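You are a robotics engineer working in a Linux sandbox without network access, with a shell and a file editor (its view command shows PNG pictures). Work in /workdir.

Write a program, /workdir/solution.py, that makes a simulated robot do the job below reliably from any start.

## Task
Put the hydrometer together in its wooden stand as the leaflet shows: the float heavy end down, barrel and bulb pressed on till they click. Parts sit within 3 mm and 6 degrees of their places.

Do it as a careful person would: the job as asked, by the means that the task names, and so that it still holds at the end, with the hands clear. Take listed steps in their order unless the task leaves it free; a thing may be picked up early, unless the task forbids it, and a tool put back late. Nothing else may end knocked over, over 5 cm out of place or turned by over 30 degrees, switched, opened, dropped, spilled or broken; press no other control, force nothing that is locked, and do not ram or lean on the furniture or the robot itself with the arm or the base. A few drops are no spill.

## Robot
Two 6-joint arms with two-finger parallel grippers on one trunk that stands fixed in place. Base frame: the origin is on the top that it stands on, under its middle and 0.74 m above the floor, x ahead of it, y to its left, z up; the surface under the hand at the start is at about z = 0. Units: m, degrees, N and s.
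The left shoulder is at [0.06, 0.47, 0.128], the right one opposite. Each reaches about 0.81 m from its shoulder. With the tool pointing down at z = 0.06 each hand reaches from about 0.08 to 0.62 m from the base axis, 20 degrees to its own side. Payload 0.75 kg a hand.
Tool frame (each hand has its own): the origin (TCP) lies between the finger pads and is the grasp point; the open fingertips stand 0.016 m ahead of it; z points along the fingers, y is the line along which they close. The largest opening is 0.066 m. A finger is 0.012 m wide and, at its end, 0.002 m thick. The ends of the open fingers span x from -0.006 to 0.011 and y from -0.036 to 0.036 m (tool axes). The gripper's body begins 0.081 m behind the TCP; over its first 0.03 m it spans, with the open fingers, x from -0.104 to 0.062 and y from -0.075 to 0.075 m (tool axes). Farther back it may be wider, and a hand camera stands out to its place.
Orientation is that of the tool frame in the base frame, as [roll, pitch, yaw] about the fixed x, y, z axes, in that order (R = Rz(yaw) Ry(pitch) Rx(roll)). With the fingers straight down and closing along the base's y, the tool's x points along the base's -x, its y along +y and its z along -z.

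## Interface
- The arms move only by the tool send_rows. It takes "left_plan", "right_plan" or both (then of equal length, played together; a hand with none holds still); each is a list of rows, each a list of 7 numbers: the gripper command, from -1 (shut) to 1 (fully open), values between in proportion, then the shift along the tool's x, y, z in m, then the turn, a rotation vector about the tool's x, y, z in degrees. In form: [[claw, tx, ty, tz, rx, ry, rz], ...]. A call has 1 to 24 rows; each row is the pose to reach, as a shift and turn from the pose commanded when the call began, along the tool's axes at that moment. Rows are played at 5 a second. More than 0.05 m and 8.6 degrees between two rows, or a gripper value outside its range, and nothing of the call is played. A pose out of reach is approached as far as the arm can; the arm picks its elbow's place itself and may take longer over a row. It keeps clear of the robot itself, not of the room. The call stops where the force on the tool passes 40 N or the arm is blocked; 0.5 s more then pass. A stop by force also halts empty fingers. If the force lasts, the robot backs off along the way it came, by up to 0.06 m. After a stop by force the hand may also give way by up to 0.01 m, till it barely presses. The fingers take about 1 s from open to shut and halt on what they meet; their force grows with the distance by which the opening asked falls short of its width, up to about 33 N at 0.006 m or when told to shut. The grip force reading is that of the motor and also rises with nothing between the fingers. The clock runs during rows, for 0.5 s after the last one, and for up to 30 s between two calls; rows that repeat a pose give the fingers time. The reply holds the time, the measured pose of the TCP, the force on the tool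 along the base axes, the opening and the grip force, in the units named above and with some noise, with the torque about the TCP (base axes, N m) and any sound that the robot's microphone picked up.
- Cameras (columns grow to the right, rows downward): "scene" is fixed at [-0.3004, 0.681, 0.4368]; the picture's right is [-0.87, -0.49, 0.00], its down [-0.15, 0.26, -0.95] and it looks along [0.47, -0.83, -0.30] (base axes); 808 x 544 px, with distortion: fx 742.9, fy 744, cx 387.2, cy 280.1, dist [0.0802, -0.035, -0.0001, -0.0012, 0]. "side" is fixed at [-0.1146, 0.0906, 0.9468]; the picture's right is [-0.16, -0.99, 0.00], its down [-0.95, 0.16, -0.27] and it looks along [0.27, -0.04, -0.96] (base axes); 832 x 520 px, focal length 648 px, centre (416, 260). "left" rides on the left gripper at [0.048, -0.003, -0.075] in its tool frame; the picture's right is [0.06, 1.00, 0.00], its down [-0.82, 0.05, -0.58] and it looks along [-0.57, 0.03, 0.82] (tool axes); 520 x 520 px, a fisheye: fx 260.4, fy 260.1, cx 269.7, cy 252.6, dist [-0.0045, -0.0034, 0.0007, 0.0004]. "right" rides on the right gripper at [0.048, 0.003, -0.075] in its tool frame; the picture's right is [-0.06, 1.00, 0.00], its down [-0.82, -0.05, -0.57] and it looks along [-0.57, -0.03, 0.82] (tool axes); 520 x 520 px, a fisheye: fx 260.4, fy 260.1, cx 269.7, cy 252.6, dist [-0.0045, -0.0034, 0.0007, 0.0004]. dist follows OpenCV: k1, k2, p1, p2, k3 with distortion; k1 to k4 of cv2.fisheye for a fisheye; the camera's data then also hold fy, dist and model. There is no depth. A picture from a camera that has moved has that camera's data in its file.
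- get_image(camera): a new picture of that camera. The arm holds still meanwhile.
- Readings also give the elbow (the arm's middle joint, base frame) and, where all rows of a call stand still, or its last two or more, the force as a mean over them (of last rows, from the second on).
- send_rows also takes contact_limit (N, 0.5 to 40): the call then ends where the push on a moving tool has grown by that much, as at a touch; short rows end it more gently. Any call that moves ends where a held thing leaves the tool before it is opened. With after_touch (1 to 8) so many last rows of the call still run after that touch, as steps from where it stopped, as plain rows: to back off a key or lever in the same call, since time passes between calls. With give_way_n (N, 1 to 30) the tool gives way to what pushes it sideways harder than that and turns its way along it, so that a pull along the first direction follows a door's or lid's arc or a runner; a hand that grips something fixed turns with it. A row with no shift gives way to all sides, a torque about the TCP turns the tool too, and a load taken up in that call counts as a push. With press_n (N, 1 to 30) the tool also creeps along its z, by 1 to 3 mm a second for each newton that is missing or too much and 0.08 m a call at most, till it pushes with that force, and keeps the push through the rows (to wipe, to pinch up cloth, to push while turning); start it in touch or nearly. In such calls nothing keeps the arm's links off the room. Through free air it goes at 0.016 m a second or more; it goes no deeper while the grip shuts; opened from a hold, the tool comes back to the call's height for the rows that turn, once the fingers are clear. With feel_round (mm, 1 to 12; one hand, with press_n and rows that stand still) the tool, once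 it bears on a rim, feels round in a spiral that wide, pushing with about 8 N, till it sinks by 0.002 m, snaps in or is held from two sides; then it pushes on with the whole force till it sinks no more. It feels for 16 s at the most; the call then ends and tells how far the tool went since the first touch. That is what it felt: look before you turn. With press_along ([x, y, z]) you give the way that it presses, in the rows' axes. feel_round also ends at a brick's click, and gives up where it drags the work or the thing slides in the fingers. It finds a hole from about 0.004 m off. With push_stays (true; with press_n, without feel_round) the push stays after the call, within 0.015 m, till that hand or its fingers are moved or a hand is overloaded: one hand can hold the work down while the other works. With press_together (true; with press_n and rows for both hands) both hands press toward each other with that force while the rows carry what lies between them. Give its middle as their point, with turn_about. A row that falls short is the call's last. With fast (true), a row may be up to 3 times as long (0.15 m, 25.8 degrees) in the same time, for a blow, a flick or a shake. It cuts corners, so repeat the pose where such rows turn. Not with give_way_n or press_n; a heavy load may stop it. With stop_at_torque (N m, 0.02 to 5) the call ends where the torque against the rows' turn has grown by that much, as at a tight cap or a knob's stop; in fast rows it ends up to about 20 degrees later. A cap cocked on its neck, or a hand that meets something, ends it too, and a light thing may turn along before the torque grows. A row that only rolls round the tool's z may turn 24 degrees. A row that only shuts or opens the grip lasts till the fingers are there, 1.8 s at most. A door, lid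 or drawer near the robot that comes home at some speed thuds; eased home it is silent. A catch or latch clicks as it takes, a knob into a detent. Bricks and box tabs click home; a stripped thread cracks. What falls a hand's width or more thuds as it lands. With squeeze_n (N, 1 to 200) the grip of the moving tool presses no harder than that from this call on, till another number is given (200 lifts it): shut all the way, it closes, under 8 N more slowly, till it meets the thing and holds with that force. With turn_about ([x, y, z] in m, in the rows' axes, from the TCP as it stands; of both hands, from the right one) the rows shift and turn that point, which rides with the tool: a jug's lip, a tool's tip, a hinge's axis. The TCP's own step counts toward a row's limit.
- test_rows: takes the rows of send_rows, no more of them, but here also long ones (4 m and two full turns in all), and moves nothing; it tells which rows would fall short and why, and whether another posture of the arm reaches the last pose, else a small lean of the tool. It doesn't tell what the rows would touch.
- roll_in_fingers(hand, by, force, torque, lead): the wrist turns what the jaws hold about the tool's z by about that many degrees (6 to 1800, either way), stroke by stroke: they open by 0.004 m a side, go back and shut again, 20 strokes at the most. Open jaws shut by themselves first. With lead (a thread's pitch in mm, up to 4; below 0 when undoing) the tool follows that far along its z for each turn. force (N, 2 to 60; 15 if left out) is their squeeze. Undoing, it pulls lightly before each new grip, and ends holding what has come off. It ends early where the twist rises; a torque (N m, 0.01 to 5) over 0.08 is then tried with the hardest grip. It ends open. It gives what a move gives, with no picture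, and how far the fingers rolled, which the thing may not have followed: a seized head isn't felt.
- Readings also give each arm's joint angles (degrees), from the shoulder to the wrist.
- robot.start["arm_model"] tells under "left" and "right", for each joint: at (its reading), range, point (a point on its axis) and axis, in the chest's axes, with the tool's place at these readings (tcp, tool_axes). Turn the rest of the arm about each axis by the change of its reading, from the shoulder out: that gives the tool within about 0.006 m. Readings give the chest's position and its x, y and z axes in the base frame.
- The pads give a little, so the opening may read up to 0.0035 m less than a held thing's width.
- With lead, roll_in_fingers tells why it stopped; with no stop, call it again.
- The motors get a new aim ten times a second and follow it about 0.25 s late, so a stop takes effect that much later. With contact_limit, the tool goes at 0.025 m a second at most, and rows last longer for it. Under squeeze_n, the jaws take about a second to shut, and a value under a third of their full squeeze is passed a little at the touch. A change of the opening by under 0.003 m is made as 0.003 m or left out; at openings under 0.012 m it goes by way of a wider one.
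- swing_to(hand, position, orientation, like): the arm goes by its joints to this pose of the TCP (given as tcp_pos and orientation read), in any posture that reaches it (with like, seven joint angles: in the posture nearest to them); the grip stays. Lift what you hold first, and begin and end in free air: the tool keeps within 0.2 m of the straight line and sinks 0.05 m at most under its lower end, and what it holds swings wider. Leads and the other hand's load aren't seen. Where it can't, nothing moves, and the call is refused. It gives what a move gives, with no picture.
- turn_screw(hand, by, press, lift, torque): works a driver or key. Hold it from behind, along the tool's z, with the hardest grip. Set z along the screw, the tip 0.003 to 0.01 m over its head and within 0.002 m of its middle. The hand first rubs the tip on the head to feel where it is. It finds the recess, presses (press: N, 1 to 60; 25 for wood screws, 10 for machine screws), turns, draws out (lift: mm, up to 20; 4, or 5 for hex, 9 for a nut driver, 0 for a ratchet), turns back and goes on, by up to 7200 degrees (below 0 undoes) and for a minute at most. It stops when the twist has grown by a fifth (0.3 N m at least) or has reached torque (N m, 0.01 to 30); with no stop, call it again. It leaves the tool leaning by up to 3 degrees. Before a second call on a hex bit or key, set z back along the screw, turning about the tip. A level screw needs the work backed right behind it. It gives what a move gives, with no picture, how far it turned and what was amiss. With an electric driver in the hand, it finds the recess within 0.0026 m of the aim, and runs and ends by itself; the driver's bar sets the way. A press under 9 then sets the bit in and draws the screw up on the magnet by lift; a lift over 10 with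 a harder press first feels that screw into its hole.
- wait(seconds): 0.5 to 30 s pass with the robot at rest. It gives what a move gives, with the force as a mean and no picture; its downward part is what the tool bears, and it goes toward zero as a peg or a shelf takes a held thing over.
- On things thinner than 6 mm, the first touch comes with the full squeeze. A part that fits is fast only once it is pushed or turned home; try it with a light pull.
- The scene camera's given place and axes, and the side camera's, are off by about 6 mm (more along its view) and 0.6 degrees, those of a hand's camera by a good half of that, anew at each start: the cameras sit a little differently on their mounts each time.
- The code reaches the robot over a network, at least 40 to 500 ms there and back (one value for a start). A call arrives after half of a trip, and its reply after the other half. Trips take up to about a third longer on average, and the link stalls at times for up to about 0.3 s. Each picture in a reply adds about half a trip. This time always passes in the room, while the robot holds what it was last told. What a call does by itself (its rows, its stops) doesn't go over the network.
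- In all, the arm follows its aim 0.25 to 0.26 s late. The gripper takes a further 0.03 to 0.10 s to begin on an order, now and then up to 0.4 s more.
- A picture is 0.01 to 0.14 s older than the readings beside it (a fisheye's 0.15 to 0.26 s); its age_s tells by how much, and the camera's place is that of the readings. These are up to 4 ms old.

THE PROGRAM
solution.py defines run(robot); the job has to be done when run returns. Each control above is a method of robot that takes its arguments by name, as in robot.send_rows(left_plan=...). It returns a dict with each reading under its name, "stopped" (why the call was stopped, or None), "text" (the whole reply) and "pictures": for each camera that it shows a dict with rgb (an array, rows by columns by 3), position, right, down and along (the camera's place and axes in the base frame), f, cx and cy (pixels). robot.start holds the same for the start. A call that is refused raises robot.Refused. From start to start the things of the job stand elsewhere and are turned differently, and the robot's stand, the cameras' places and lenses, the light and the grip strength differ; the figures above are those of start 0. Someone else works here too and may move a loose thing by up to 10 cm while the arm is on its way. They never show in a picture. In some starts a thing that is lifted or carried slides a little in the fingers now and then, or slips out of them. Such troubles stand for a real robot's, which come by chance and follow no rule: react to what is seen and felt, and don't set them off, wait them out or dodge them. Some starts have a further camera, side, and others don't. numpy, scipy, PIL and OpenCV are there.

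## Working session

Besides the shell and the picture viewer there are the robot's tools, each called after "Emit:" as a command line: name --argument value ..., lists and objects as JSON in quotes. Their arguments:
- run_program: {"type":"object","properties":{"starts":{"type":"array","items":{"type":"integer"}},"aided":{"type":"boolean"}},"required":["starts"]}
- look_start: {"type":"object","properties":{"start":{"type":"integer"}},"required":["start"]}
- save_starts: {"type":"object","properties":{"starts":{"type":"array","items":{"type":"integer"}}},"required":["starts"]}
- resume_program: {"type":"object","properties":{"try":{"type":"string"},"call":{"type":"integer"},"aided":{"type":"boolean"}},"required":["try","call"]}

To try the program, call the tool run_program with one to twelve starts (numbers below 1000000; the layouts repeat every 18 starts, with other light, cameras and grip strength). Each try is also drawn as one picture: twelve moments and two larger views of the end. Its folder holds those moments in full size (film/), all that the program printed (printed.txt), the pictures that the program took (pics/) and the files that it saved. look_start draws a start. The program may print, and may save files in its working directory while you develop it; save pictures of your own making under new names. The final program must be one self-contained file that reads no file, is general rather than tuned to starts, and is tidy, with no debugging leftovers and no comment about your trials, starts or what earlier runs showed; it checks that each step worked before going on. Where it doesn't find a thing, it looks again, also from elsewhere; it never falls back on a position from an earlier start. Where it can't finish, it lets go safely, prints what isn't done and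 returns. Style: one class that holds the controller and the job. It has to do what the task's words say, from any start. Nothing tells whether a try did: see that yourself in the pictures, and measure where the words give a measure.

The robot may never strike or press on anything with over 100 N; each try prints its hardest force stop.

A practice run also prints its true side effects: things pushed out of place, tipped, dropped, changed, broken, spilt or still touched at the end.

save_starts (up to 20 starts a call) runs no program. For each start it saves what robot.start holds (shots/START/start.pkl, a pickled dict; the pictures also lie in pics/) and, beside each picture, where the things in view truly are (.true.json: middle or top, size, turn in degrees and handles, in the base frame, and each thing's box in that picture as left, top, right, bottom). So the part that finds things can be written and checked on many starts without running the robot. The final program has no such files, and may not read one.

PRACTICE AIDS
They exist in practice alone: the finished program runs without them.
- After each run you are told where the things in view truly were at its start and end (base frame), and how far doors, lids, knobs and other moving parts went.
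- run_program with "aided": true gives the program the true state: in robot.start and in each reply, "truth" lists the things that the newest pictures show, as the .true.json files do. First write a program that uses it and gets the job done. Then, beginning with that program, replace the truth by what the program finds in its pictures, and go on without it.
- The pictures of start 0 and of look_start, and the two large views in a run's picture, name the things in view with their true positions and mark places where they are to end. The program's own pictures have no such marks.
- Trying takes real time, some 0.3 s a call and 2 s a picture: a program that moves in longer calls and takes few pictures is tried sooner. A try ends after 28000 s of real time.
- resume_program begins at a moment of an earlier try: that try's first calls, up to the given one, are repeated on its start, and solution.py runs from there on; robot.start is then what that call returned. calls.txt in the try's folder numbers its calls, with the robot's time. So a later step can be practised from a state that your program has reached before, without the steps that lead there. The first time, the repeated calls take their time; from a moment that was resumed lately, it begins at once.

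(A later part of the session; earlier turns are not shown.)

```bash
cd /workdir; cat src/c_vision.py
```

```text
# ---------------------------------------------------------------- pictures

TABLE_COLOUR = np.array([103., 120., 106.])
CONTRAST = np.zeros((PLAIN + 1, 3), np.float32)
CONTRAST[[WOOD, WHITE, DARK, RED, YELLOW, BLUE, GLASS, GREEN]] = [
    (1, -.5, -.2), (.5, -.4, .5), (-.2, -.4, -.2), (1, -1, 0), (.6, 0, -.6), (-.7, -.3, 1), (-1, 0, 1), (-.6, .2, -.4)]
UNSEEN = 255


def camera_frame(picture):
    left, _, right = np.linalg.svd(np.array([picture['right'], picture['down'], picture['along']]).T)
    return frame(left @ right, picture['position'])


def lens_radius(picture, angle):
    square = np.minimum(angle * angle, 2)
    k = picture['dist']
    return angle * (1 + square * (k[0] + square * (k[1] + square * (k[2] + square * k[3]))))


def project(picture, points):
    radius = length(points[..., :2]) + 1e-12
    scale = lens_radius(picture, np.arctan2(radius, points[..., Z])) / radius
    return points[..., :2] * scale[..., None] * (picture['f'], picture['fy']) + (picture['cx'], picture['cy'])


def sight_lines(picture, pixels):
    flat = (pixels - np.array([picture['cx'], picture['cy']])) / (picture['f'], picture['fy'])
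    angle = radius = length(flat)[..., None] + 1e-9
    for _ in range(3):
        angle = angle + radius - lens_radius(picture, angle)
    return np.concatenate([flat / radius * np.sin(angle), np.cos(angle)], -1)


def lookup(labels, pixels):
    column, row = np.moveaxis(np.rint(pixels).astype(int), -1, 0)
    height, width = labels.shape
    inside = (column > 1) & (row > 1) & (column < width - 2) & (row < height - 2)
    return np.where(inside, labels[row * inside, column * inside], UNSEEN)


def paints_of(image):
    """The paint that each pixel shows, in an image balanced to the colour of the table."""
    smooth = cv2.GaussianBlur(image, (0, 0), .9) + 1
    red, blue = np.log(smooth[..., 0] / smooth[..., 1]), np.log(smooth[..., 2] / smooth[..., 1])
    paints = np.full(red.shape, OTHER, np.uint8)
    paints[(red + blue < -.14) & (red < -.04) & (blue > -.3)] = TABLE
    paints[(red + blue >= -.14) & (red > -.09) & (red < .12) & (blue < .1) & (smooth[..., 1] > 85)] = WHITE
    paints[(red > .14) & (blue < -.22)] = WOOD
    paints[(red > .05) & (blue < -.4 - .7 * red)] = YELLOW
    paints[(red > .55) & (blue > -.4)] = RED
    paints[(blue > .15) & (red < -.1)] = BLUE
    paints[(red < -.4) & (blue < -.15)] = GREEN
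    paints[smooth.max(-1) < 52] = DARK
    return paints


def facets(mesh, pose):
    """Corners, centres and visibility of a mesh's facets, in camera axes."""
    this = apply(pose, mesh.points)
    following = np.roll(this, -1, 1)
    centres = (this[:-1] + this[1:] + following[:-1] + following[1:]) / 4
    facing = (np.cross(following[:-1] - this[1:], following[1:] - this[:-1]) * centres).sum(-1) < 0
    return this, following, centres, facing


def drawing(picture, name, pose):
    """Pixel corners, distances and labels of the facets that face the camera."""
    corners, depths, labels = [], [], []
    for mesh in MODELS[name].meshes:
        this, _, centres, facing = facets(mesh, pose)
        facing &= unit(centres)[..., Z] > .3
        a = np.rint(project(picture, this) * 16).astype(np.int32)
        b = np.roll(a, -1, 1)
        corners.append(np.stack([a[:-1], b[:-1], b[1:], a[1:]], 2)[facing])
        beneath = name in FIXTURES and mesh is MODELS[name].meshes[0]
        depths.append(length(centres)[facing] + beneath)
        labels.append(label(name, mesh.paints[np.nonzero(facing)[0]]))
    return [np.concatenate(column) for column in (corners, depths, labels)]


def label(name, paint):
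    return (list(MODELS).index(name) + 1) * 16 + paint


def render(hidden, drawings):
    corners, depths, labels = (np.concatenate(column) for column in zip(*drawings))
    canvas = np.zeros(hidden.shape, np.uint8)
    order = np.argsort(-depths)
    for quad, value in zip(corners[order], labels[order].tolist()):
        cv2.fillConvexPoly(canvas, quad, value, cv2.LINE_8, 4)
    canvas[hidden] = UNSEEN
    return canvas


def edge_points(picture, pose, starts, ends, inner, paints):
    """Points spaced along edges given in camera axes, with the outward normal of each in the picture."""
    span = length(project(picture, ends) - project(picture, starts)) / 3
    counts = np.where(span > .02, np.clip(np.ceil(span), 1, 40), 0).astype(int)
    edge = np.repeat(np.arange(len(counts)), counts)
    share = (np.arange(len(edge)) - np.repeat(np.cumsum(counts) - counts, counts) + .5) / counts[edge]
    points = starts[edge] + (ends - starts)[edge] * share[:, None]
    pixels = project(picture, points)
    normals = unit(project(picture, points + (ends - starts)[edge] * .01) - pixels)[:, ::-1] * (1, -1)
    inward = project(picture, points + (inner[edge] - points) * .01) - pixels
    normals *= -np.sign((inward * normals).sum(1))[:, None]
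    return Record(points=apply(inverse(pose), points), pixels=pixels, normals=normals, paints=paints[edge],
                  weights=np.minimum(span[edge] / counts[edge], 1))


def outline(picture, name, pose):
    """Points on a thing's silhouette and on the borders between its paints."""
    edges = []
    for mesh in MODELS[name].meshes:
        this, following, centres, facing = facets(mesh, pose)
        paints = np.broadcast_to(mesh.paints[:, None], facing.shape)
        shown = np.pad(paints * facing, ((1, 1), (0, 0)))
        for border, starts, ends in ((shown[1:-1] != shown[:-2], this[:-1], following[:-1]),
                                     (shown[1:-1] != shown[2:], this[1:], following[1:]),
                                     (~np.roll(facing, 1, 1), this[:-1], this[1:]),
                                     (~np.roll(facing, -1, 1), following[:-1], following[1:])):
            border = border & facing & (paints != PLAIN)
            edges.append((starts[border], ends[border], centres[border], paints[border]))
    return edge_points(picture, pose, *(np.concatenate(column) for column in zip(*edges)))


def subset(edges, chosen):
    return Record(**{key: value[chosen] for key, value in vars(edges).items()})


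def finger_corners(opening):
    return np.array([(FINGER_OUTLINE + (0, opening / 2, 0)) * (1, side, 1) for side in (-1, 1)])


def finger_outline(picture, pose, opening):
    corners = apply(pose, finger_corners(opening))
    inner = np.repeat(corners[:, [0, 2, 4]].mean(1), 4, 0)
    return edge_points(picture, pose, corners[:, :-1].reshape(-1, 3), corners[:, 1:].reshape(-1, 3), inner,
                       np.full(8, DARK))


def finger_mask(picture, pose, opening):
    height, width = picture['rgb'].shape[:2]
    mask = np.zeros((height, width), np.uint8)
    for corners, far in zip(apply(pose, finger_corners(opening)), (-1000, 1000)):
        line = project(picture, np.linspace(corners[:-1], corners[1:], 8, axis=1).reshape(-1, 3))
        foot = line[-1] + 300 * unit(line[-1] - line[-2])
        shape = np.r_[[(far, line[0, 1] - 8), line[0] - (0, 8)], line[2:], [foot, (far, foot[1])]]
        cv2.fillPoly(mask, [np.rint(shape).astype(np.int32)], 1)
    mask[int(.86 * height):] = 1
    return cv2.dilate(mask, np.ones((5, 5))) > 0


def find_edges(image, pixels, normals, paints, reach):
    """Offset along each normal of the nearest clear step from the given paint to anything else, and its strength."""
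    steps = np.arange(-reach - 2.5, reach + 2.6, .5)
    across = normals[:, None, None, ::-1] * (1, -1) * np.array([-1, 0, 1])[:, None]
    spots = (pixels[:, None, None] + normals[:, None, None] * steps[:, None, None] + across).astype(np.float32)
    spots = spots.reshape(len(pixels), -1, 2)
    colours = cv2.remap(image, spots[..., 0], spots[..., 1], cv2.INTER_LINEAR, borderMode=cv2.BORDER_REPLICATE)
    profile = (colours.reshape(len(pixels), len(steps), 3, 3).mean(2) * CONTRAST[paints][:, None]).sum(-1)
    slope = (profile[:, :-4] + profile[:, 1:-3] - profile[:, 3:-1] - profile[:, 4:]) / 2
    before, at, after, steps = slope[:, :-2], slope[:, 1:-1], slope[:, 2:], steps[3:-3]
    peaks = (at >= before) & (at > after)
    best = np.argmax(peaks * np.minimum(at, 25 + .1 * at) * np.exp(-.5 * (steps / reach) ** 2), 1)
    before, at, after, peaks = (values[np.arange(len(best)), best] for values in (before, at, after, peaks))
    return steps[best] + peaks * .25 * (before - after) / np.minimum(before - 2 * at + after, -1e-6), at * peaks


def pixel_slopes(picture, pose, points):
    """Pixels of a thing's points, and how they move when the thing moves along and about its own axes."""
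    pixels = project(picture, apply(pose, points))
    moved = project(picture, apply(pose @ twist(np.eye(6) * 1e-6), points))
    return pixels, np.moveaxis(moved - pixels, 0, -1) * 1e6
```

```bash
cd /workdir; cat src/d_class.py
```

```text
# ---------------------------------------------------------------- controller and job

class Trouble(Exception):
    """A step did not go as planned."""


class Assembler:
    def __init__(self, robot):
        self.robot = robot
        self.random = np.random.default_rng(0)
        self.slots, size = {}, 0
        for name in (*SIDE, *MODELS):
            self.slots[name] = slice(size, size + (len(ARM_DOUBT) if name in SIDE else 6))
            size = self.slots[name].stop
        self.doubt = np.diag(np.r_[ARM_DOUBT, ARM_DOUBT, np.zeros(6 * len(MODELS))] ** 2)
        self.things = {}
        self.heard = ''
        self.arms = {hand: Record(angles=None, error=NO_ERROR.copy(), sag=np.zeros(6), claw=1., table=TABLE_COLOUR)
                     for hand in SIDE}
        self.read(robot.start)
        for hand, arm in self.arms.items():
            arm.aim = arm.angles.copy()
            arm.stated_mount = inverse(tool_frame(hand, arm.angles)) @ camera_frame(robot.start['pictures'][hand])

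    # ------------------------------------------------------------ what is known

    def read(self, reply):
        self.heard += reply['text']
        for hand, arm in self.arms.items():
            sign = -SIDE[hand]
            angles = np.radians(reply[hand + '_joint angles'])[[0, 1, 3, 4, 5, 6]] * [sign, 1, 1, sign, 1, sign]
            axes = Rotation.from_euler('xyz', reply[hand + '_orientation'], degrees=True).as_matrix()
            self.note_posture(hand, angles, frame(axes, reply[hand + '_tcp_pos']))
            arm.opening, arm.force = reply[hand + '_width'], np.array(reply[hand + '_contact_force'])

    def note_posture(self, hand, angles, tool):
        """Sharpens the coarse joint readings by the tool's pose, and lets the joints' play drift with the motion."""
        arm, nominal = self.arms[hand], tool_frame(hand, angles)
        scale = spread(.1, .1, .1, .04, .04, .04)
        slopes = jacobian(hand, angles) / scale[:, None]
        miss = (untwist(inverse(nominal) @ tool).reshape(2, 3) @ nominal[:3, :3].T).ravel() / scale
        angles = angles + np.linalg.solve(slopes.T @ slopes + np.eye(6) / (.06 * DEG) ** 2, slopes.T @ miss)
        if arm.angles is not None:
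            kept = np.exp(-np.abs(angles - arm.angles).max() / (15 * DEG))
            play = np.arange(len(self.doubt))[self.slots[hand]][PLAY]
            arm.error[PLAY] *= kept
            self.doubt[play] *= kept
            self.doubt[:, play] *= kept
            self.doubt[play, play] += (1 - kept ** 2) * ARM_DOUBT[PLAY] ** 2
        arm.angles = angles

    def pose(self, name, step=None):
        """Best guess of a tool's or thing's frame in the base frame, optionally after steps of the filter's state."""
        own = np.zeros(len(self.doubt))[self.slots[name]] if step is None else step[..., self.slots[name]]
        if name in SIDE:
            return tool_frame(name, self.arms[name].angles, self.arms[name].error + own)
        thing = self.things[name]
        return (self.pose(thing.carrier, step) if thing.carrier else np.eye(4)) @ thing.pose @ twist(own)

    def camera(self, hand, step=None):
        error = self.arms[hand].error + (0 if step is None else step[..., self.slots[hand]])
        return self.pose(hand, step) @ camera_mount(hand) @ twist(error[..., MOUNT])

    def expected(self, hand, name):
        """Where a camera should see a thing, how that depends on the filter's state, and its covariance."""
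        steps = np.r_[[np.zeros(len(self.doubt))], np.eye(len(self.doubt)) * 1e-6]
        poses = inverse(self.camera(hand, steps)) @ self.pose(name, steps)
        slopes = untwist(inverse(poses[0]) @ poses[1:]).T * 1e6
        return Record(pose=poses[0], slopes=slopes, doubt=slopes @ self.doubt @ slopes.T)

    def assume(self, name, pose, doubt, carrier=None):
        """Starts afresh with a thing at a pose, give or take some motion, both in its carrier's axes."""
        self.things[name] = Record(pose=pose, carrier=carrier)
        self.doubt[self.slots[name]] = self.doubt[:, self.slots[name]] = 0
        self.loosen(name, doubt)

    def loosen(self, name, doubt):
        root = np.kron(np.eye(2), self.things[name].pose[:3, :3].T) * doubt
        root[5] *= name in (*FIXTURES, 'collar')
        self.doubt[self.slots[name], self.slots[name]] += root @ root.T

    def absorb(self, guess, fit):
        floor = np.eye(6) + fit.sureness @ np.diag(spread(.15, .15, .15, .1, .1, .1) ** 2)
        sureness, pull = np.linalg.solve(floor, fit.sureness), np.linalg.solve(floor, fit.pull)
        gain = self.doubt @ guess.slopes.T @ np.linalg.inv(np.eye(6) + sureness @ guess.doubt)
        step = gain @ pull
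        self.doubt -= gain @ sureness @ guess.slopes @ self.doubt
        self.doubt = (self.doubt + self.doubt.T) / 2
        for hand, arm in self.arms.items():
            arm.error += step[self.slots[hand]]
        for name, thing in self.things.items():
            thing.pose = thing.pose @ twist(step[self.slots[name]])

    def held(self, hand):
        return next((name for name, thing in self.things.items() if thing.carrier == hand), None)

    # ------------------------------------------------------------ seeing

    def take_view(self, hand):
        arm = self.arms[hand]
        picture = self.robot.get_image(camera=hand)['pictures'][hand]
        self.note_posture(hand, arm.angles, camera_frame(picture) @ inverse(arm.stated_mount))
        rgb = picture['rgb'].astype(np.float32)
        rays = sight_lines(picture, np.dstack(np.meshgrid(*map(np.arange, rgb.shape[1::-1])))[::4, ::4])
        camera = self.camera(hand)
        ground = self.hit(camera, rays, 0)
        colours = cv2.blur(rgb, (5, 5))[::4, ::4][self.in_workplace(ground) & (rays[..., Z] > .6)]
        colours = colours[colours.min(1) > 30]
        greenness = colours[:, 1] ** 2 / (colours[:, 0] * colours[:, 2])
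        if len(colours) > 200:
            arm.table = np.median(colours[greenness > .9 * np.percentile(greenness, 90)], 0)
        view = Record(hand=hand, picture=picture, image=(rgb * (TABLE_COLOUR / arm.table)).astype(np.float32))
        if not self.held(hand) and arm.opening > .03:
            self.fit_fingers(view)
        rim = cv2.resize(rays[..., Z], rgb.shape[1::-1]) < np.cos(60 * DEG)
        view.hidden = rim | finger_mask(picture, self.expected(hand, hand).pose, arm.opening)
        view.paints = np.where(view.hidden, np.uint8(UNSEEN), paints_of(view.image))
        return view

    @staticmethod
    def hit(camera, rays, height):
        """Where sight lines meet a level plane."""
        rays = rays @ camera[:3, :3].T
        return camera[:3, 3] + rays * ((height - camera[Z, 3]) / np.minimum(rays[..., Z], -1e-3))[..., None]

    @staticmethod
    def in_workplace(points):
        return ((points[..., :2] > WORKPLACE[0]) & (points[..., :2] < WORKPLACE[1])).all(-1)

    def fit_fingers(self, view):
        guess, opening = self.expected(view.hand, view.hand), self.arms[view.hand].opening
        reaches = (24, 16, 10, 5, 3, 2) if guess.doubt[X, X] > (1.5 * MM) ** 2 else (3, 2)
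        fit = self.fit(view, guess, guess.pose, lambda pose: finger_outline(view.picture, pose, opening), reaches)
        if fit.support > .6:
            self.absorb(guess, fit)

    def others(self, view, name):
        back = inverse(self.camera(view.hand))
        return [drawing(view.picture, other, back @ self.pose(other)) for other in self.things if other != name]

    @staticmethod
    def visible_edges(view, name, pose, others):
        edges = outline(view.picture, name, pose)
        labels = render(view.hidden, others + [drawing(view.picture, name, pose)])
        inside, outside = (lookup(labels, edges.pixels + edges.normals * gap) for gap in (-1.4, 2))
        edges.shown = (inside == label(name, edges.paints)) & (outside != UNSEEN) & (outside % 16 != edges.paints)
        edges.deep = lookup(labels, edges.pixels - edges.normals * 5.5) == inside
        return edges

    @staticmethod
    def fit(view, guess, pose, edges_at, reaches=(4, 3, 2, 1.5)):
        """Pulls an outline onto the picture's edges, held back by the guess."""
        result = Record(pose=pose, support=0, amount=0, strain=0)
        for index, reach in enumerate(reaches):
            if index % 2 == 0:
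                edges = edges_at(result.pose)
            if edges.weights.sum() < 4:
                return Record(pose=pose, support=0, amount=0, strain=0)
            pixels, slopes = pixel_slopes(view.picture, result.pose, edges.points)
            offsets, strengths = find_edges(view.image, pixels, edges.normals, edges.paints, reach)
            rows = np.einsum('nk,nkj->nj', edges.normals, slopes)
            step = untwist(inverse(guess.pose) @ result.pose)
            targets = offsets + rows @ step
            for width in (1, .5, .35):
                misses = targets - rows @ step
                weights = edges.weights * np.clip((strengths - 3) / 10, 0, 1) / (1 + (misses / width / reach) ** 2) ** 2
                result.sureness, result.pull = rows.T @ (rows * weights[:, None]), rows.T @ (weights * targets)
                force = np.linalg.solve(np.eye(6) + result.sureness @ guess.doubt, result.pull)
                step = guess.doubt @ force
            result.pose, result.strain, result.amount = guess.pose @ twist(step), step @ force, edges.weights.sum()
            result.support = edges.weights @ ((np.abs(targets - rows @ step) < 1) & (strengths > 5)) / result.amount
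        return result

    def search(self, view, guess, edges, count=400):
        """The pose, among those that the guess allows, whose outline best parts the right paints from the rest."""
        edges = subset(edges, edges.shown & (edges.paints != GLASS))
        if edges.weights.sum() < 4:
            return guess.pose, 0
        edges = subset(edges, self.random.choice(len(edges.weights), 60, p=edges.weights / edges.weights.sum()))
        gaps = np.where(edges.deep & (np.arange(60) % 2 == 0), 5, 1.8)[:, None] * edges.normals
        distances = length(apply(guess.pose, edges.points))[:, None]
        probes = np.concatenate([sight_lines(view.picture, edges.pixels + sign * gaps) * distances for sign in (-1, 1)])
        probes = apply(inverse(guess.pose), probes)
        sizes, axes = np.linalg.eigh(guess.doubt)
        best = np.zeros(6)
        for scale in (1.2, .4, .15):
            draws = best + self.random.normal(size=(count, 6)) * scale * (np.arange(count) > 0)[:, None]
            poses = guess.pose @ twist(draws @ (axes * np.sqrt(np.abs(sizes))).T)
            inside, outside = np.split(lookup(view.paints, project(view.picture, apply(poses, probes))), 2, 1)
            seen = (inside != UNSEEN) & (outside != UNSEEN)
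            right = (inside == edges.paints).astype(int) - (outside == edges.paints)
            scores = (right * seen).sum(1) / np.maximum(seen.sum(1), 45)
            winner = np.argmax(scores - .004 * (draws ** 2).sum(1))
            best = draws[winner]
        return poses[winner], scores[winner]

    def match(self, view, name, others):
        """Fits a thing near where it is expected. None if too little of it should be in sight."""
        guess = self.expected(view.hand, name)
        edges = self.visible_edges(view, name, guess.pose, others)
        if edges.weights @ edges.shown < max(8, .2 * edges.weights.sum()):
            return None

        def edges_at(pose):
            found = self.visible_edges(view, name, pose, others)
            return subset(found, found.shown)

        slopes = pixel_slopes(view.picture, guess.pose, edges.points[edges.shown])[1]
        sway = np.sqrt(np.einsum('nki,ij,nkj->n', slopes, guess.doubt, slopes).mean())
        fit = self.fit(view, guess, self.search(view, guess, edges)[0] if sway > 1.5 else guess.pose, edges_at)
        fit.guess, fit.share = guess, fit.amount / edges.weights.sum()
        return fit

    def track(self, view, name):
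        """True if the thing is seen where it is expected, False if it is missed there, None if that is hidden."""
        fit = self.match(view, name, self.others(view, name))
        if fit is None:
            return None
        if fit.support > .55 and fit.strain < 40:
            self.absorb(fit.guess, fit)
            return True
        return False

    def look(self, hand):
        view = self.take_view(hand)
        view.seen = {name: self.track(view, name) for name in MODELS if name in self.things}
        return view

    # ------------------------------------------------------------ planning

    def angles_for(self, hand, tool):
        """The joint readings at which the tool truly has these poses."""
        angles = ideal_angles(hand, tool)
        for _ in range(3):
            slip = inverse(tool_frame(hand, angles, self.arms[hand].error)) @ tool_frame(hand, angles)
            angles = ideal_angles(hand, tool @ slip)
        return angles

    def obstacles(self, hand, ignore=()):
        solids = ROOM + MAST + ARM_FEET
        for name, thing in self.things.items():
            if name not in ignore and thing.carrier != hand:
                solids += placed(self.pose(name), MODELS[name].solids)
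        other, = set(SIDE) - {hand}
        frames = joint_frames(other, self.arms[other].angles)
        return solids + placed(frames[2], [drum(55, -50, 350)]) + placed(frames[5], [box(210, 170, -250, 20, -35)])

    def cargo_balls(self, name, grip):
        balls = []
        for solid in placed(grip, MODELS[name].solids):
            radius, half = solid.half
            size = min(radius, half)
            ring = np.r_[circle(radius - size)[::6], [(0, 0)]] if radius > size else np.zeros((1, 2))
            spots = np.array([(*xy, z) for xy in ring for z in np.linspace(size - half, half - size, int(half / size) + 1)])
            balls += [(*spot, size) for spot in apply(solid.pose, spots)]
        return np.array(balls)

    def clearance(self, hand, angles, opening, solids, cargo=np.zeros((0, 4)), finger_solids=None):
        """Least gap between the arm and anything else. The fingers need less room than the rest."""
        _, shoulder, elbow, _, _, tool = joint_frames(hand, angles, self.arms[hand].error)
        links = ((tool, HAND_BALLS), (elbow, FOREARM_BALLS), (shoulder, UPPER_ARM_BALLS))
        centres = np.concatenate([apply(pose, balls[:, :3]) for pose, balls in links], -2)
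        gaps = [distance(solids, centres) - np.concatenate([balls[:, 3] for _, balls in links]) - 4 * MM]
        tips = np.r_[finger_balls(opening), cargo]
        gaps.append(distance(solids if finger_solids is None else finger_solids, apply(tool, tips[:, :3])) - tips[:, 3])
        outer = np.r_[HAND_BALLS[HAND_BALLS[:, X] != 0], tips[::6]]
        for link, solid in ((shoulder, drum(45, 0, 320)), (elbow, drum(22, 0, 270))):
            own = distance([solid], apply(inverse(link) @ tool, outer[:, :3])) - outer[:, 3]
            gaps.append(np.where(own > 0, np.inf, own))
        return np.concatenate(gaps, -1).min(-1)

    def room_at(self, hand, tools, *surroundings, **options):
        """Joint readings for tool poses, and the clearance there: minus infinity where the arm cannot go."""
        angles = self.angles_for(hand, tools)
        usable = joint_room(hand, angles) > 0
        gaps = np.full(usable.shape, -np.inf)
        if usable.any():
            gaps[usable] = self.clearance(hand, angles[usable], *surroundings, **options)
        return angles, gaps

    def spaced(self, hand, start, end, step=.03):
        """Postures from start (left out) to end, close enough together to be rows."""
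        tools = tool_frame(hand, np.linspace(start, end, 13))
        moves = untwist(inverse(tools[:-1]) @ tools[1:])
        count = 12 * max(length(moves[:, :3]).max() / step, length(moves[:, 3:]).max() / (step * 240 * DEG))
        return np.linspace(start, end, int(count) + 2)[1:]

    def route(self, hand, goal):
        """Postures to pass through on the way to a goal, well clear of everything."""
        arm, solids, name = self.arms[hand], self.obstacles(hand), self.held(hand)
        cargo = self.cargo_balls(name, self.things[name].pose) if name else np.zeros((0, 4))
        ends = np.array([arm.angles, goal])
        end_gaps = self.clearance(hand, ends, arm.opening, solids, cargo)
        end_tools = tool_frame(hand, ends, arm.error)

        def free(start, end):
            path = self.spaced(hand, start, end, .015)
            gone = length(tool_frame(hand, path, arm.error)[:, None, :3, 3] - end_tools[:, :3, 3])
            needed = np.minimum((end_gaps - 2 * MM + .15 * gone).min(1), 20 * MM)
            return (self.clearance(hand, path, arm.opening, solids, cargo) > needed).all()

        if free(*ends):
            return [goal]
        offsets = self.random.normal(size=(150, 1, 3)) * .04 + np.linspace(.02, .22, 150)[:, None, None] * (0, 0, 1)
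        vias = self.angles_for(hand, shift(*np.moveaxis(offsets, -1, 0)) @ end_tools).reshape(-1, 6)
        blend = self.random.random((len(vias), 1))
        vias = np.r_[vias, vias * blend + self.random.permutation(vias) * (1 - blend)]
        vias = vias[joint_room(hand, vias) > 0]
        vias = vias[self.clearance(hand, vias, arm.opening, solids, cargo) > 22 * MM]
        costs = [length((vias - end) * (3, 3, 2, 1, 1, .4)) for end in ends]
        for via in vias[np.argsort(costs[0] + costs[1])[:25]]:
            if free(ends[0], via) and free(via, goal):
                return [via, goal]
        exits = [[via for via in vias[np.argsort(cost)[:60:2]] if free(end, via)][::3] for end, cost in zip(ends, costs)]
        for first in exits[0]:
            for second in exits[1]:
                if free(first, second):
                    return [first, second, goal]
        raise Trouble('there is no free way for the %s arm' % hand)

    # ------------------------------------------------------------ moving

    def play(self, hand, aims, **options):
        """Sends joint aims as rows. False if the arm was stopped or fell short."""
        arm = self.arms[hand]
        for first in range(0, len(aims), 24):
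            batch = aims[first:first + 24]
            moves = untwist(inverse(tool_frame(hand, arm.aim)) @ tool_frame(hand, batch))
            rows = np.c_[np.full(len(batch), arm.claw), moves[:, :3], moves[:, 3:] / DEG].tolist()
            reply = self.robot.send_rows(**{hand + '_plan': rows}, **options)
            self.read(reply)
            if reply['stopped'] or any('out of reach' in key for key in reply):
                arm.aim = arm.angles.copy()
                return False
            arm.aim = batch[-1]
        return True

    def follow(self, hand, path, **options):
        """Leads each joint by its sag and friction so that it comes to rest on the path's end, and learns the sag."""
        arm = self.arms[hand]
        before, wanted = arm.angles, path[-1] - arm.angles
        lead = np.where(np.abs(wanted) > .04 * DEG, arm.sag + np.sign(wanted) * FRICTION, arm.aim - arm.angles - wanted)
        if not self.play(hand, np.r_[path, path[-1:]] + lead, **options):
            raise Trouble('the %s arm was held up' % hand)
        lag, moved = arm.aim - arm.angles, arm.angles - before
        arm.sag += .6 * (np.abs(moved) > .2 * DEG) * (lag - np.sign(moved) * FRICTION - arm.sag)
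        arm.sag = np.clip(arm.sag, lag - FRICTION, lag + FRICTION)

    def travel(self, hand, goal):
        for via in self.route(hand, goal):
            self.follow(hand, self.spaced(hand, self.arms[hand].angles, via))

    def glide(self, hand, tool, step=.008, **options):
        """Moves the tool along a straight line."""
        start = self.pose(hand)
        move = untwist(inverse(start) @ tool)
        count = int(max(length(move[:3]) / step, length(move[3:]) / (3 * DEG))) + 1
        path = self.angles_for(hand, start @ twist(np.linspace(0, 1, count + 1)[1:, None] * move))
        if joint_room(hand, path).min() < -.9 * DEG:
            raise Trouble('the %s arm cannot reach that far' % hand)
        self.follow(hand, path, **options)

    def swing(self, hand, angles):
        """A move by the joints, which also makes the robot's own aim known."""
        arm, tool, sign = self.arms[hand], tool_frame(hand, angles), -SIDE[hand]
        like = np.insert(angles * [sign, 1, 1, sign, 1, sign], 2, 0) / DEG
        orientation = Rotation.from_matrix(tool[:3, :3]).as_euler('xyz', degrees=True)
        self.read(self.robot.swing_to(hand=hand, position=tool[:3, 3].tolist(), orientation=orientation.tolist(),
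                                      like=like.tolist()))
        arm.aim, arm.sag = angles, np.zeros(6)

    def set_opening(self, hand, opening, **options):
        arm = self.arms[hand]
        arm.claw = float(np.clip(2 * opening / OPENING - 1, -1, 1))
        self.play(hand, np.array([arm.aim] * 2), **options)

    @staticmethod
    def parking(hand):
        return ideal_angles(hand, shift(.33, .43 * SIDE[hand], .3) @ pointing(0, 0))

    def wake(self):
        """Lifts both hands above the leaflet and takes them to their own sides."""
        for hand, arm in self.arms.items():
            parking = self.parking(hand)
            for goal in (np.r_[arm.angles[0], parking[1:5], arm.angles[5]], parking):
                self.follow(hand, self.spaced(hand, arm.angles, goal))
            self.swing(hand, parking)

    def view_spot(self, hands, spot, reach, lean, azimuth=None, shunned=()):
        """Takes a hand to where its camera has a spot in sight, and returns that hand."""
        grid = np.meshgrid(np.arange(0, 360, 15) * DEG, np.arange(-20, 70, 10) * DEG, reach * np.array([.8, 1, 1.3]))
        azimuths, leans, reaches = (values.ravel() for values in grid)
        tools = shift(*spot) @ pointing(azimuths, leans) @ shift(0, 0, -reaches)
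        choices = []
        for hand in hands:
            angles, gaps = self.room_at(hand, tools, OPENING, self.obstacles(hand))
            costs = (np.abs(leans - lean) + 2 * np.abs(np.log(reaches / reach)) + np.where(gaps > 20 * MM, 0, np.inf)
                     + .05 * length(angles - self.arms[hand].angles))
            if azimuth is not None:
                costs += 1 - np.cos(azimuths - azimuth)
            choices.append((costs.min(), hand, angles[costs.argmin()]))
        cost, hand, angles = min(choices, key=lambda choice: choice[0])
        if cost == np.inf:
            raise Trouble('no camera can be brought there')
        self.engage(hand)
        self.travel(hand, angles)
        return hand

    def engage(self, hand):
        other, = set(SIDE) - {hand}
        if length(self.arms[other].angles - self.parking(other)) > 10 * DEG:
            self.travel(other, self.parking(other))
```

```bash
cd /workdir; cat dev/build.py dev/rec.py dev/collect.py dev/fake.py dev/prof.py dev/plot.py; cat runs/012_start0/calls.txt | head -30; cat shots/0/pics/000_side.true.json | head -80
```

```text
"""build.py [tail.py ...]: concatenates src parts (+ dev tails) into solution.py and dev/core.py"""
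import sys,glob
core=''.join(open(f).read() for f in sorted(glob.glob('/workdir/src/?_*.py')))
open('/workdir/dev/core.py','w').write(core)
open('/workdir/solution.py','w').write(core+''.join(open('/workdir/dev/'+f).read() for f in sys.argv[1:]))


import pickle, time, traceback
np.set_printoptions(precision=2, suppress=True, linewidth=200)
TRUE = {'nozzle': 'rubber nozzle', 'collar': 'yellow collar', 'float': 'striped float', 'barrel': 'clear barrel', 'bulb': 'red rubber bulb',
        'leaflet': 'leaflet', 'short rack': 'drying rack', 'long rack': 'long drying rack'}


class Recorder:
    def __init__(self, robot):
        self.robot, self.start, self.Refused, self.calls = robot, robot.start, robot.Refused, []
        self.truth = {t['name']: t for t in robot.start.get('truth') or []}
        self.time = 0

    def __getattr__(self, name):
        def call(**k):
            r = getattr(self.robot, name)(**k)
            self.calls.append((name, k, r))
            self.time = r.get('time', self.time)
            self.truth.update({t['name']: t for t in r.get('truth') or []})
            odd = [(a, b) for a, b in r.items() if 'allow a turn' not in a and not a.startswith(('left_', 'right_', 'chest', 'text', 'truth', 'pictures', 'stopped', 'time', 'taken'))]
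            if r.get('stopped') or odd:
                print('  !! call', len(self.calls), 't', self.time, r.get('stopped'), odd)
            return r
        return call

    def save(self, **extra):
        pickle.dump(dict(start=self.start, calls=self.calls, **extra), open('rec.pkl', 'wb'))


def run(robot):
    R = Recorder(robot); A = Assembler(R); views = []
    try:
        for n, t in TRUE.items():
            if t not in R.truth: print('no', t); continue
            t = R.truth[t]; c = t['centre']; T = shift(c[0], c[1], max(0, t['foot_top_z'][0])) @ turn(Z, t['yaw'] * DEG)
            if n == 'leaflet': T = shift(c[0], c[1], 0) @ turn(Z, t['yaw'] * DEG) @ shift(0, -.0965, 0)
            if n == 'bulb': T = shift(*c) @ turn(Z, t['yaw'] * DEG) @ turn(Y, -78 * DEG) @ shift(0, 0, -.036)
            A.assume(n, T, spread(1, 1, 0, 0, 0, 1) if 'rack' in n else spread(10, 10, 0, 0, 0, 3) if n == 'leaflet' else spread(2, 2, 1, 1, 1, 20) if n != 'bulb' else spread(3, 3, 1, 3, 3, 20))
        s = (.18, .02) if abs(R.truth['drying rack']['centre'][0] - .203) < .002 else (.13, -.03)
        A.assume('stand', shift(*s, 0) @ turn(Z, -90 * DEG), spread(1, 1, 0, 0, 0, 1))
        A.wake()
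        def look(h, tag):
            t0 = time.process_time(); v = A.take_view(h); res = {}
            for n in FIXTURES[:3]: res[n] = A.track(v, n)
            views.append(dict(tag=tag, hand=h, picture=v.picture, image=v.image, hidden=v.hidden, camera=A.camera(h), truth=dict(R.truth), angles=A.arms[h].angles))
            print(len(views) - 1, tag, h, R.time, res, A.arms[h].error[:6] / DEG, '%.1f' % (time.process_time() - t0))
        for h in SIDE:
            sd = SIDE[h]
            for y, az in ((.1, 180), (0, -90 * sd), (.1, 0)):
                A.view_spot([h], (.17, y * sd, 0), .27, 0, az * DEG); look(h, 'far')
            for n in PARTS:
                T = A.pose(n)
                if T[Y, 3] * sd < -.05: continue
                for az, lean in ((180, 45), (-120 * sd, 30), (-60 * sd, 55), (120 * sd, 20)):
                    spot = apply(T, np.array([[0, 0, {'nozzle': .03, 'barrel': .09, 'collar': .007, 'float': .07, 'bulb': .036}[n]]]))[0]
                    try:
                        A.view_spot([h], spot, .07, lean * DEG, az * DEG); look(h, n)
                    except Trouble as e: print(n, e)
            A.view_spot([h], (*s, .05), .1, .5); base = A.pose(h)
            for k in range(5):
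                goal = shift(*A.random.normal(size=3) * .006) @ base; out = []
                for i in range(5):
                    A.glide(h, goal); out.append(untwist(inverse(goal) @ A.pose(h))[:3] * 1000)
                print('settle', np.round(length(np.array(out)), 2), (A.arms[h].angles - A.angles_for(h, goal)) / DEG, A.arms[h].sag / DEG)
            R.get_image(camera='scene')
    except Exception: traceback.print_exc()
    R.save(views=views)
from core import *
import vis
np.set_printoptions(precision=2, suppress=True, linewidth=200)
TRUE = {'nozzle': 'rubber nozzle', 'collar': 'yellow collar', 'float': 'striped float', 'barrel': 'clear barrel', 'bulb': 'red rubber bulb',
        'leaflet': 'leaflet', 'short rack': 'drying rack', 'long rack': 'long drying rack'}
def true_pose(n,t):
    c = t['centre']; T = shift(c[0], c[1], max(0, t['foot_top_z'][0])) @ turn(Z, t['yaw'] * DEG)
    if n == 'leaflet': T = shift(c[0], c[1], 0) @ turn(Z, t['yaw'] * DEG) @ shift(0, -.0965, 0)
    if n == 'bulb': T = shift(*c) @ turn(Z, t['yaw'] * DEG) @ turn(Y, -78 * DEG) @ shift(0, 0, -.036)
    return T
def layout(s):
    th={}
    for k in (s%18,s%18+18): th.update(vis.truth(k))
    return th
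def make(s):
    A=Assembler(Record(start=vis.load(s))); th=layout(s)
    for n,t in TRUE.items():
        if t in th: A.assume(n,true_pose(n,th[t]),np.zeros(6))
    return A
from fake import *; import pickle,sys; from plot import grid
from scipy.optimize import least_squares
from scipy.spatial import cKDTree
V=pickle.load(open('/workdir/runs/012_start0/rec.pkl','rb'))['views']
A=make(0); A.assume('stand',shift(.18,.02,0)@turn(Z,-90*DEG),np.zeros(6))
def bulb(p):
    ball=[(p['r']*np.cos(a),p['c']+p['v']*np.sin(a),RED) for a in np.arange(-20,91,10)*DEG]
    return lathe((0,0,RED),(p['m'],0,RED),*[(p['r%d'%z],z,RED) for z in (8,16,20,25,30)],*ball)
S=dict(nozzle=(dict(t=2.5,k=18,s=5,f0=33,f=16,f1=45,p=9.75,p1=57,pt=8.5,h=59),lambda p:lathe((0,0,DARK),(p['t'],0,DARK),(p['s'],p['k'],DARK),(p['s'],p['f0'],DARK),(p['f'],p['f0'],DARK),(p['f'],p['f1'],DARK),(p['p'],p['f1'],DARK),(p['p'],p['p1'],DARK),(p['pt'],p['h'],DARK),(0,p['h'],DARK))),
 barrel=(dict(r=13.2,rb=13.4,a=81,b=91,c=101,d=108.3,e=113.5,s0=116,s1=120,n=11,h=135),lambda p:lathe((0,0,GLASS),(p['r'],0,GLASS),*[x for k in 'abc' for x in ((p['rb'],p[k]-.6,BLUE),(p['rb'],p[k]+.6,GLASS))],(p['rb'],p['d'],BLUE),(p['rb'],p['e'],GLASS),(p['r'],p['s0'],GLASS),(p['n'],p['s1'],GLASS),(p['n'],p['h'],GLASS),(0,p['h'],GLASS))),
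 collar=(dict(R=21,r=13.7,h=14),lambda p:loft((circle(p['r']),0,YELLOW),(polygon(circle(p['R'])[::6]),0,YELLOW),(polygon(circle(p['R'])[::6]),p['h'],YELLOW),(circle(p['r']),p['h'],YELLOW),(circle(p['r']),0,YELLOW))),
 float=(dict(r=7,a=50,b=57,s=3,c=69.5,d=82.5,h=95),lambda p:lathe((0,0,PLAIN),(7,4,PLAIN),(p['r'],p['a'],PLAIN),(p['s'],p['b'],GREEN),(p['s'],p['c'],PLAIN),(p['s'],p['d'],RED),(p['s'],p['h'],RED),(0,p['h'],PLAIN))),
 bulb=(dict(r=25,v=26,c=45,m=15.4,r8=15.4,r16=15.6,r20=16.5,r25=19,r30=22),bulb))
ims=[]
for name in sys.argv[1:]:
    p0,mk=S[name]; keys=list(p0); vs=[v for v in V if v['tag']==name]; T0=A.pose(name)
    if name=='bulb': T0=shift(.261,-.094,.023)@turn(Z,90*DEG)@turn(Y,-102*DEG+0)@turn(Y,24*DEG)@shift(0,0,-.04)
    if name=='collar': T0=shift(.048,-.17,0)@turn(Z,114*DEG)
    x=np.r_[list(p0.values()),np.zeros(6+6*len(vs))]; n=len(keys)
    def poses(x):
        MODELS[name].meshes=[mk(dict(zip(keys,x)))]
        T=T0@twist(x[n:n+6]*spread(1,1,1,1,1,1))
        return [inverse(v['camera']@twist(x[n+6+6*i:n+12+6*i]*spread(.3,.3,.3,.1,.1,.1)))@T for i,v in enumerate(vs)]
    for reach in ((14,8) if name in('bulb','collar') else ())+(4,3,2,2):
        E=[]
        for v,T in zip(vs,poses(x)):
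            view=Record(**v); oth=[drawing(v['picture'],o,inverse(v['camera'])@A.pose(o)) for o in A.things if o!=name]
            e=A.visible_edges(view,name,T,oth); e=subset(e,e.shown); d,g=find_edges(v['image'],e.pixels,e.normals,e.paints,reach); k=g>6
            E.append((np.c_[e.pixels+e.normals*d[:,None],e.normals*3,e.paints*50][k],np.sqrt(e.weights[k])))
        def f(x):
            r=[]
            for v,T,(U,w) in zip(vs,poses(x),E):
                e=outline(v['picture'],name,T); i=cKDTree(np.c_[e.pixels,e.normals*3,e.paints*50]).query(U)[1]
                d=((U[:,:2]-e.pixels[i])*e.normals[i]).sum(1); r.append(w*d/(1+(d/(reach*.3))**2)**.25/.5)
            return np.r_[np.concatenate(r),(x[:n]-list(p0.values()))/2,x[n:n+6]/([5,5,5,10,10,10] if name=='bulb' else [2,2,.1,.3,.3,20]),x[n+6:]]
        for _ in range(2):
            r=f(x); J=np.array([(f(x+e)-r)/.02 for e in np.eye(len(x))*.02]).T; x=x-np.linalg.lstsq(J,r,rcond=None)[0]
    T=T0@twist(x[n:n+6]*spread(1,1,1,1,1,1))
    print(name,{k:round(float(a),2) for k,a in zip(keys,x)},T[:3,3]*1000,T[:3,2],'med',np.median(np.abs(r))*.5)
    for v,T in list(zip(vs,poses(x)))[:4]:
        e=outline(v['picture'],name,T); c=(e.pixels.min(0)+e.pixels.max(0))/2; z=3 if name!='barrel' else 1.6
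        im=cv2.resize((255*(v['picture']['rgb'][:,:,::-1]/255.)**.7).astype(np.uint8),None,fx=z,fy=z,interpolation=cv2.INTER_CUBIC)
        for u in e.pixels: cv2.circle(im,tuple(int(a*16) for a in (u+.5)*z-.5),10,(255,0,255),-1,shift=4)
        ims.append(cv2.getRectSubPix(im,(380,380),tuple(np.round(c*z))))
cv2.imwrite('/workdir/v/a.png',grid(ims,4))
import cv2,numpy as np
COL=[(200,0,0),(0,0,220),(0,150,0),(0,140,200),(160,0,160),(0,0,0)]
def plot(series,title='',size=(400,260),line=False):
    W,H=size; im=np.full((H,W,3),255,np.uint8)
    X=np.concatenate([np.asarray(s[0],float) for s in series]);Y=np.concatenate([np.asarray(s[1],float) for s in series])
    x0,x1,y0,y1=X.min(),X.max()+1e-9,Y.min(),Y.max()+1e-9
    f=lambda x,y:(int(45+(x-x0)/(x1-x0)*(W-55)),int(H-20-(y-y0)/(y1-y0)*(H-40)))
    for v in np.linspace(y0,y1,5):
        cv2.line(im,f(x0,v),f(x1,v),(225,225,225)); cv2.putText(im,'%.3g'%v,(0,f(x0,v)[1]+4),0,.38,(0,0,0))
    for v in np.linspace(x0,x1,5): cv2.putText(im,'%.3g'%v,(f(v,y0)[0]-18,H-4),0,.38,(0,0,0))
    if y0<0<y1: cv2.line(im,f(x0,0),f(x1,0),(120,120,120))
    for i,(xs,ys) in enumerate(series):
        P=[f(x,y) for x,y in zip(xs,ys)]
        for p in P: cv2.circle(im,p,2,COL[i%6],-1)
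        if line:
            for a,b in zip(P,P[1:]): cv2.line(im,a,b,COL[i%6])
    cv2.putText(im,title,(50,14),0,.45,(0,0,0))
    return im
def grid(ims,n):
    H=max(i.shape[0] for i in ims);W=max(i.shape[1] for i in ims)
    ims=[np.pad(i,((0,H-i.shape[0]),(0,W-i.shape[1]),(0,0))) for i in ims]
    ims=list(ims)+[np.zeros_like(ims[0])]*(-len(ims)%n)
    return np.vstack([np.hstack(ims[i:i+n]) for i in range(0,len(ims),n)])
1 2.7 s send_rows
2 5.3 s send_rows
3 6.3 s swing_to
4 8.2 s send_rows
5 10.6 s send_rows
6 11.6 s swing_to
7 17.2 s send_rows
8 18.4 s send_rows
9 18.6 s get_image
10 22.8 s send_rows
11 23.0 s get_image
12 26.9 s send_rows
13 27.2 s get_image
14 33.0 s send_rows
15 34.8 s send_rows
16 35.0 s get_image
17 38.1 s send_rows
18 38.4 s get_image
19 39.8 s send_rows
20 40.0 s get_image
21 43.6 s send_rows
22 43.9 s get_image
23 47.7 s send_rows
24 49.1 s send_rows
25 49.3 s get_image
26 52.1 s send_rows
27 52.4 s get_image
28 55.3 s send_rows
29 56.6 s send_rows
30 56.8 s get_image
{"time_s": 0.0, "things": [{"name": "rubber nozzle", "centre": [0.102, 0.014, 0.03], "size": [0.032, 0.032, 0.059], "yaw": 128.0, "tilt": 0, "foot_top_z": [0.0, 0.059], "box": [430, 278, 453, 302]}, {"name": "yellow collar", "centre": [0.048, -0.17, 0.007], "size": [0.042, 0.042, 0.014], "yaw": 114.0, "tilt": 0, "foot_top_z": [0.0, 0.014], "box": [555, 295, 588, 325]}, {"name": "striped float", "centre": [0.16, -0.135, 0.056], "size": [0.014, 0.014, 0.095], "yaw": -90.0, "tilt": 0, "foot_top_z": [0.008, 0.103], "box": [529, 218, 545, 240]}, {"name": "clear barrel", "centre": [0.229, 0.239, 0.076], "size": [0.027, 0.027, 0.135], "yaw": -126.0, "tilt": 0, "foot_top_z": [0.008, 0.143], "box": [249, 199, 287, 247]}, {"name": "red rubber bulb", "centre": [0.261, -0.094, 0.023], "size":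 [0.05, 0.05, 0.072], "yaw": 74.0, "tilt": 78, "foot_top_z": [-0.009, 0.055], "box": [467, 164, 515, 197]}, {"name": "leaflet", "centre": [0.456, -0.037, 0.133], "size": [0.42, 0.193, 0.265], "yaw": -103.0, "tilt": 0, "foot_top_z": [0.0, 0.265], "box": [283, 0, 585, 141]}, {"name": "drying rack", "centre": [0.203, 0.203, 0.025], "size": [0.17, 0.08, 0.05], "yaw": -126.0, "tilt": 0, "foot_top_z": [0.0, 0.05], "box": [243, 207, 367, 299]}, {"name": "long drying rack", "centre": [0.16, -0.22, 0.02], "size": [0.24, 0.08, 0.04], "yaw": -90.0, "tilt": 0, "foot_top_z": [0.0, 0.04], "box": [502, 196, 668, 272]}]}
```

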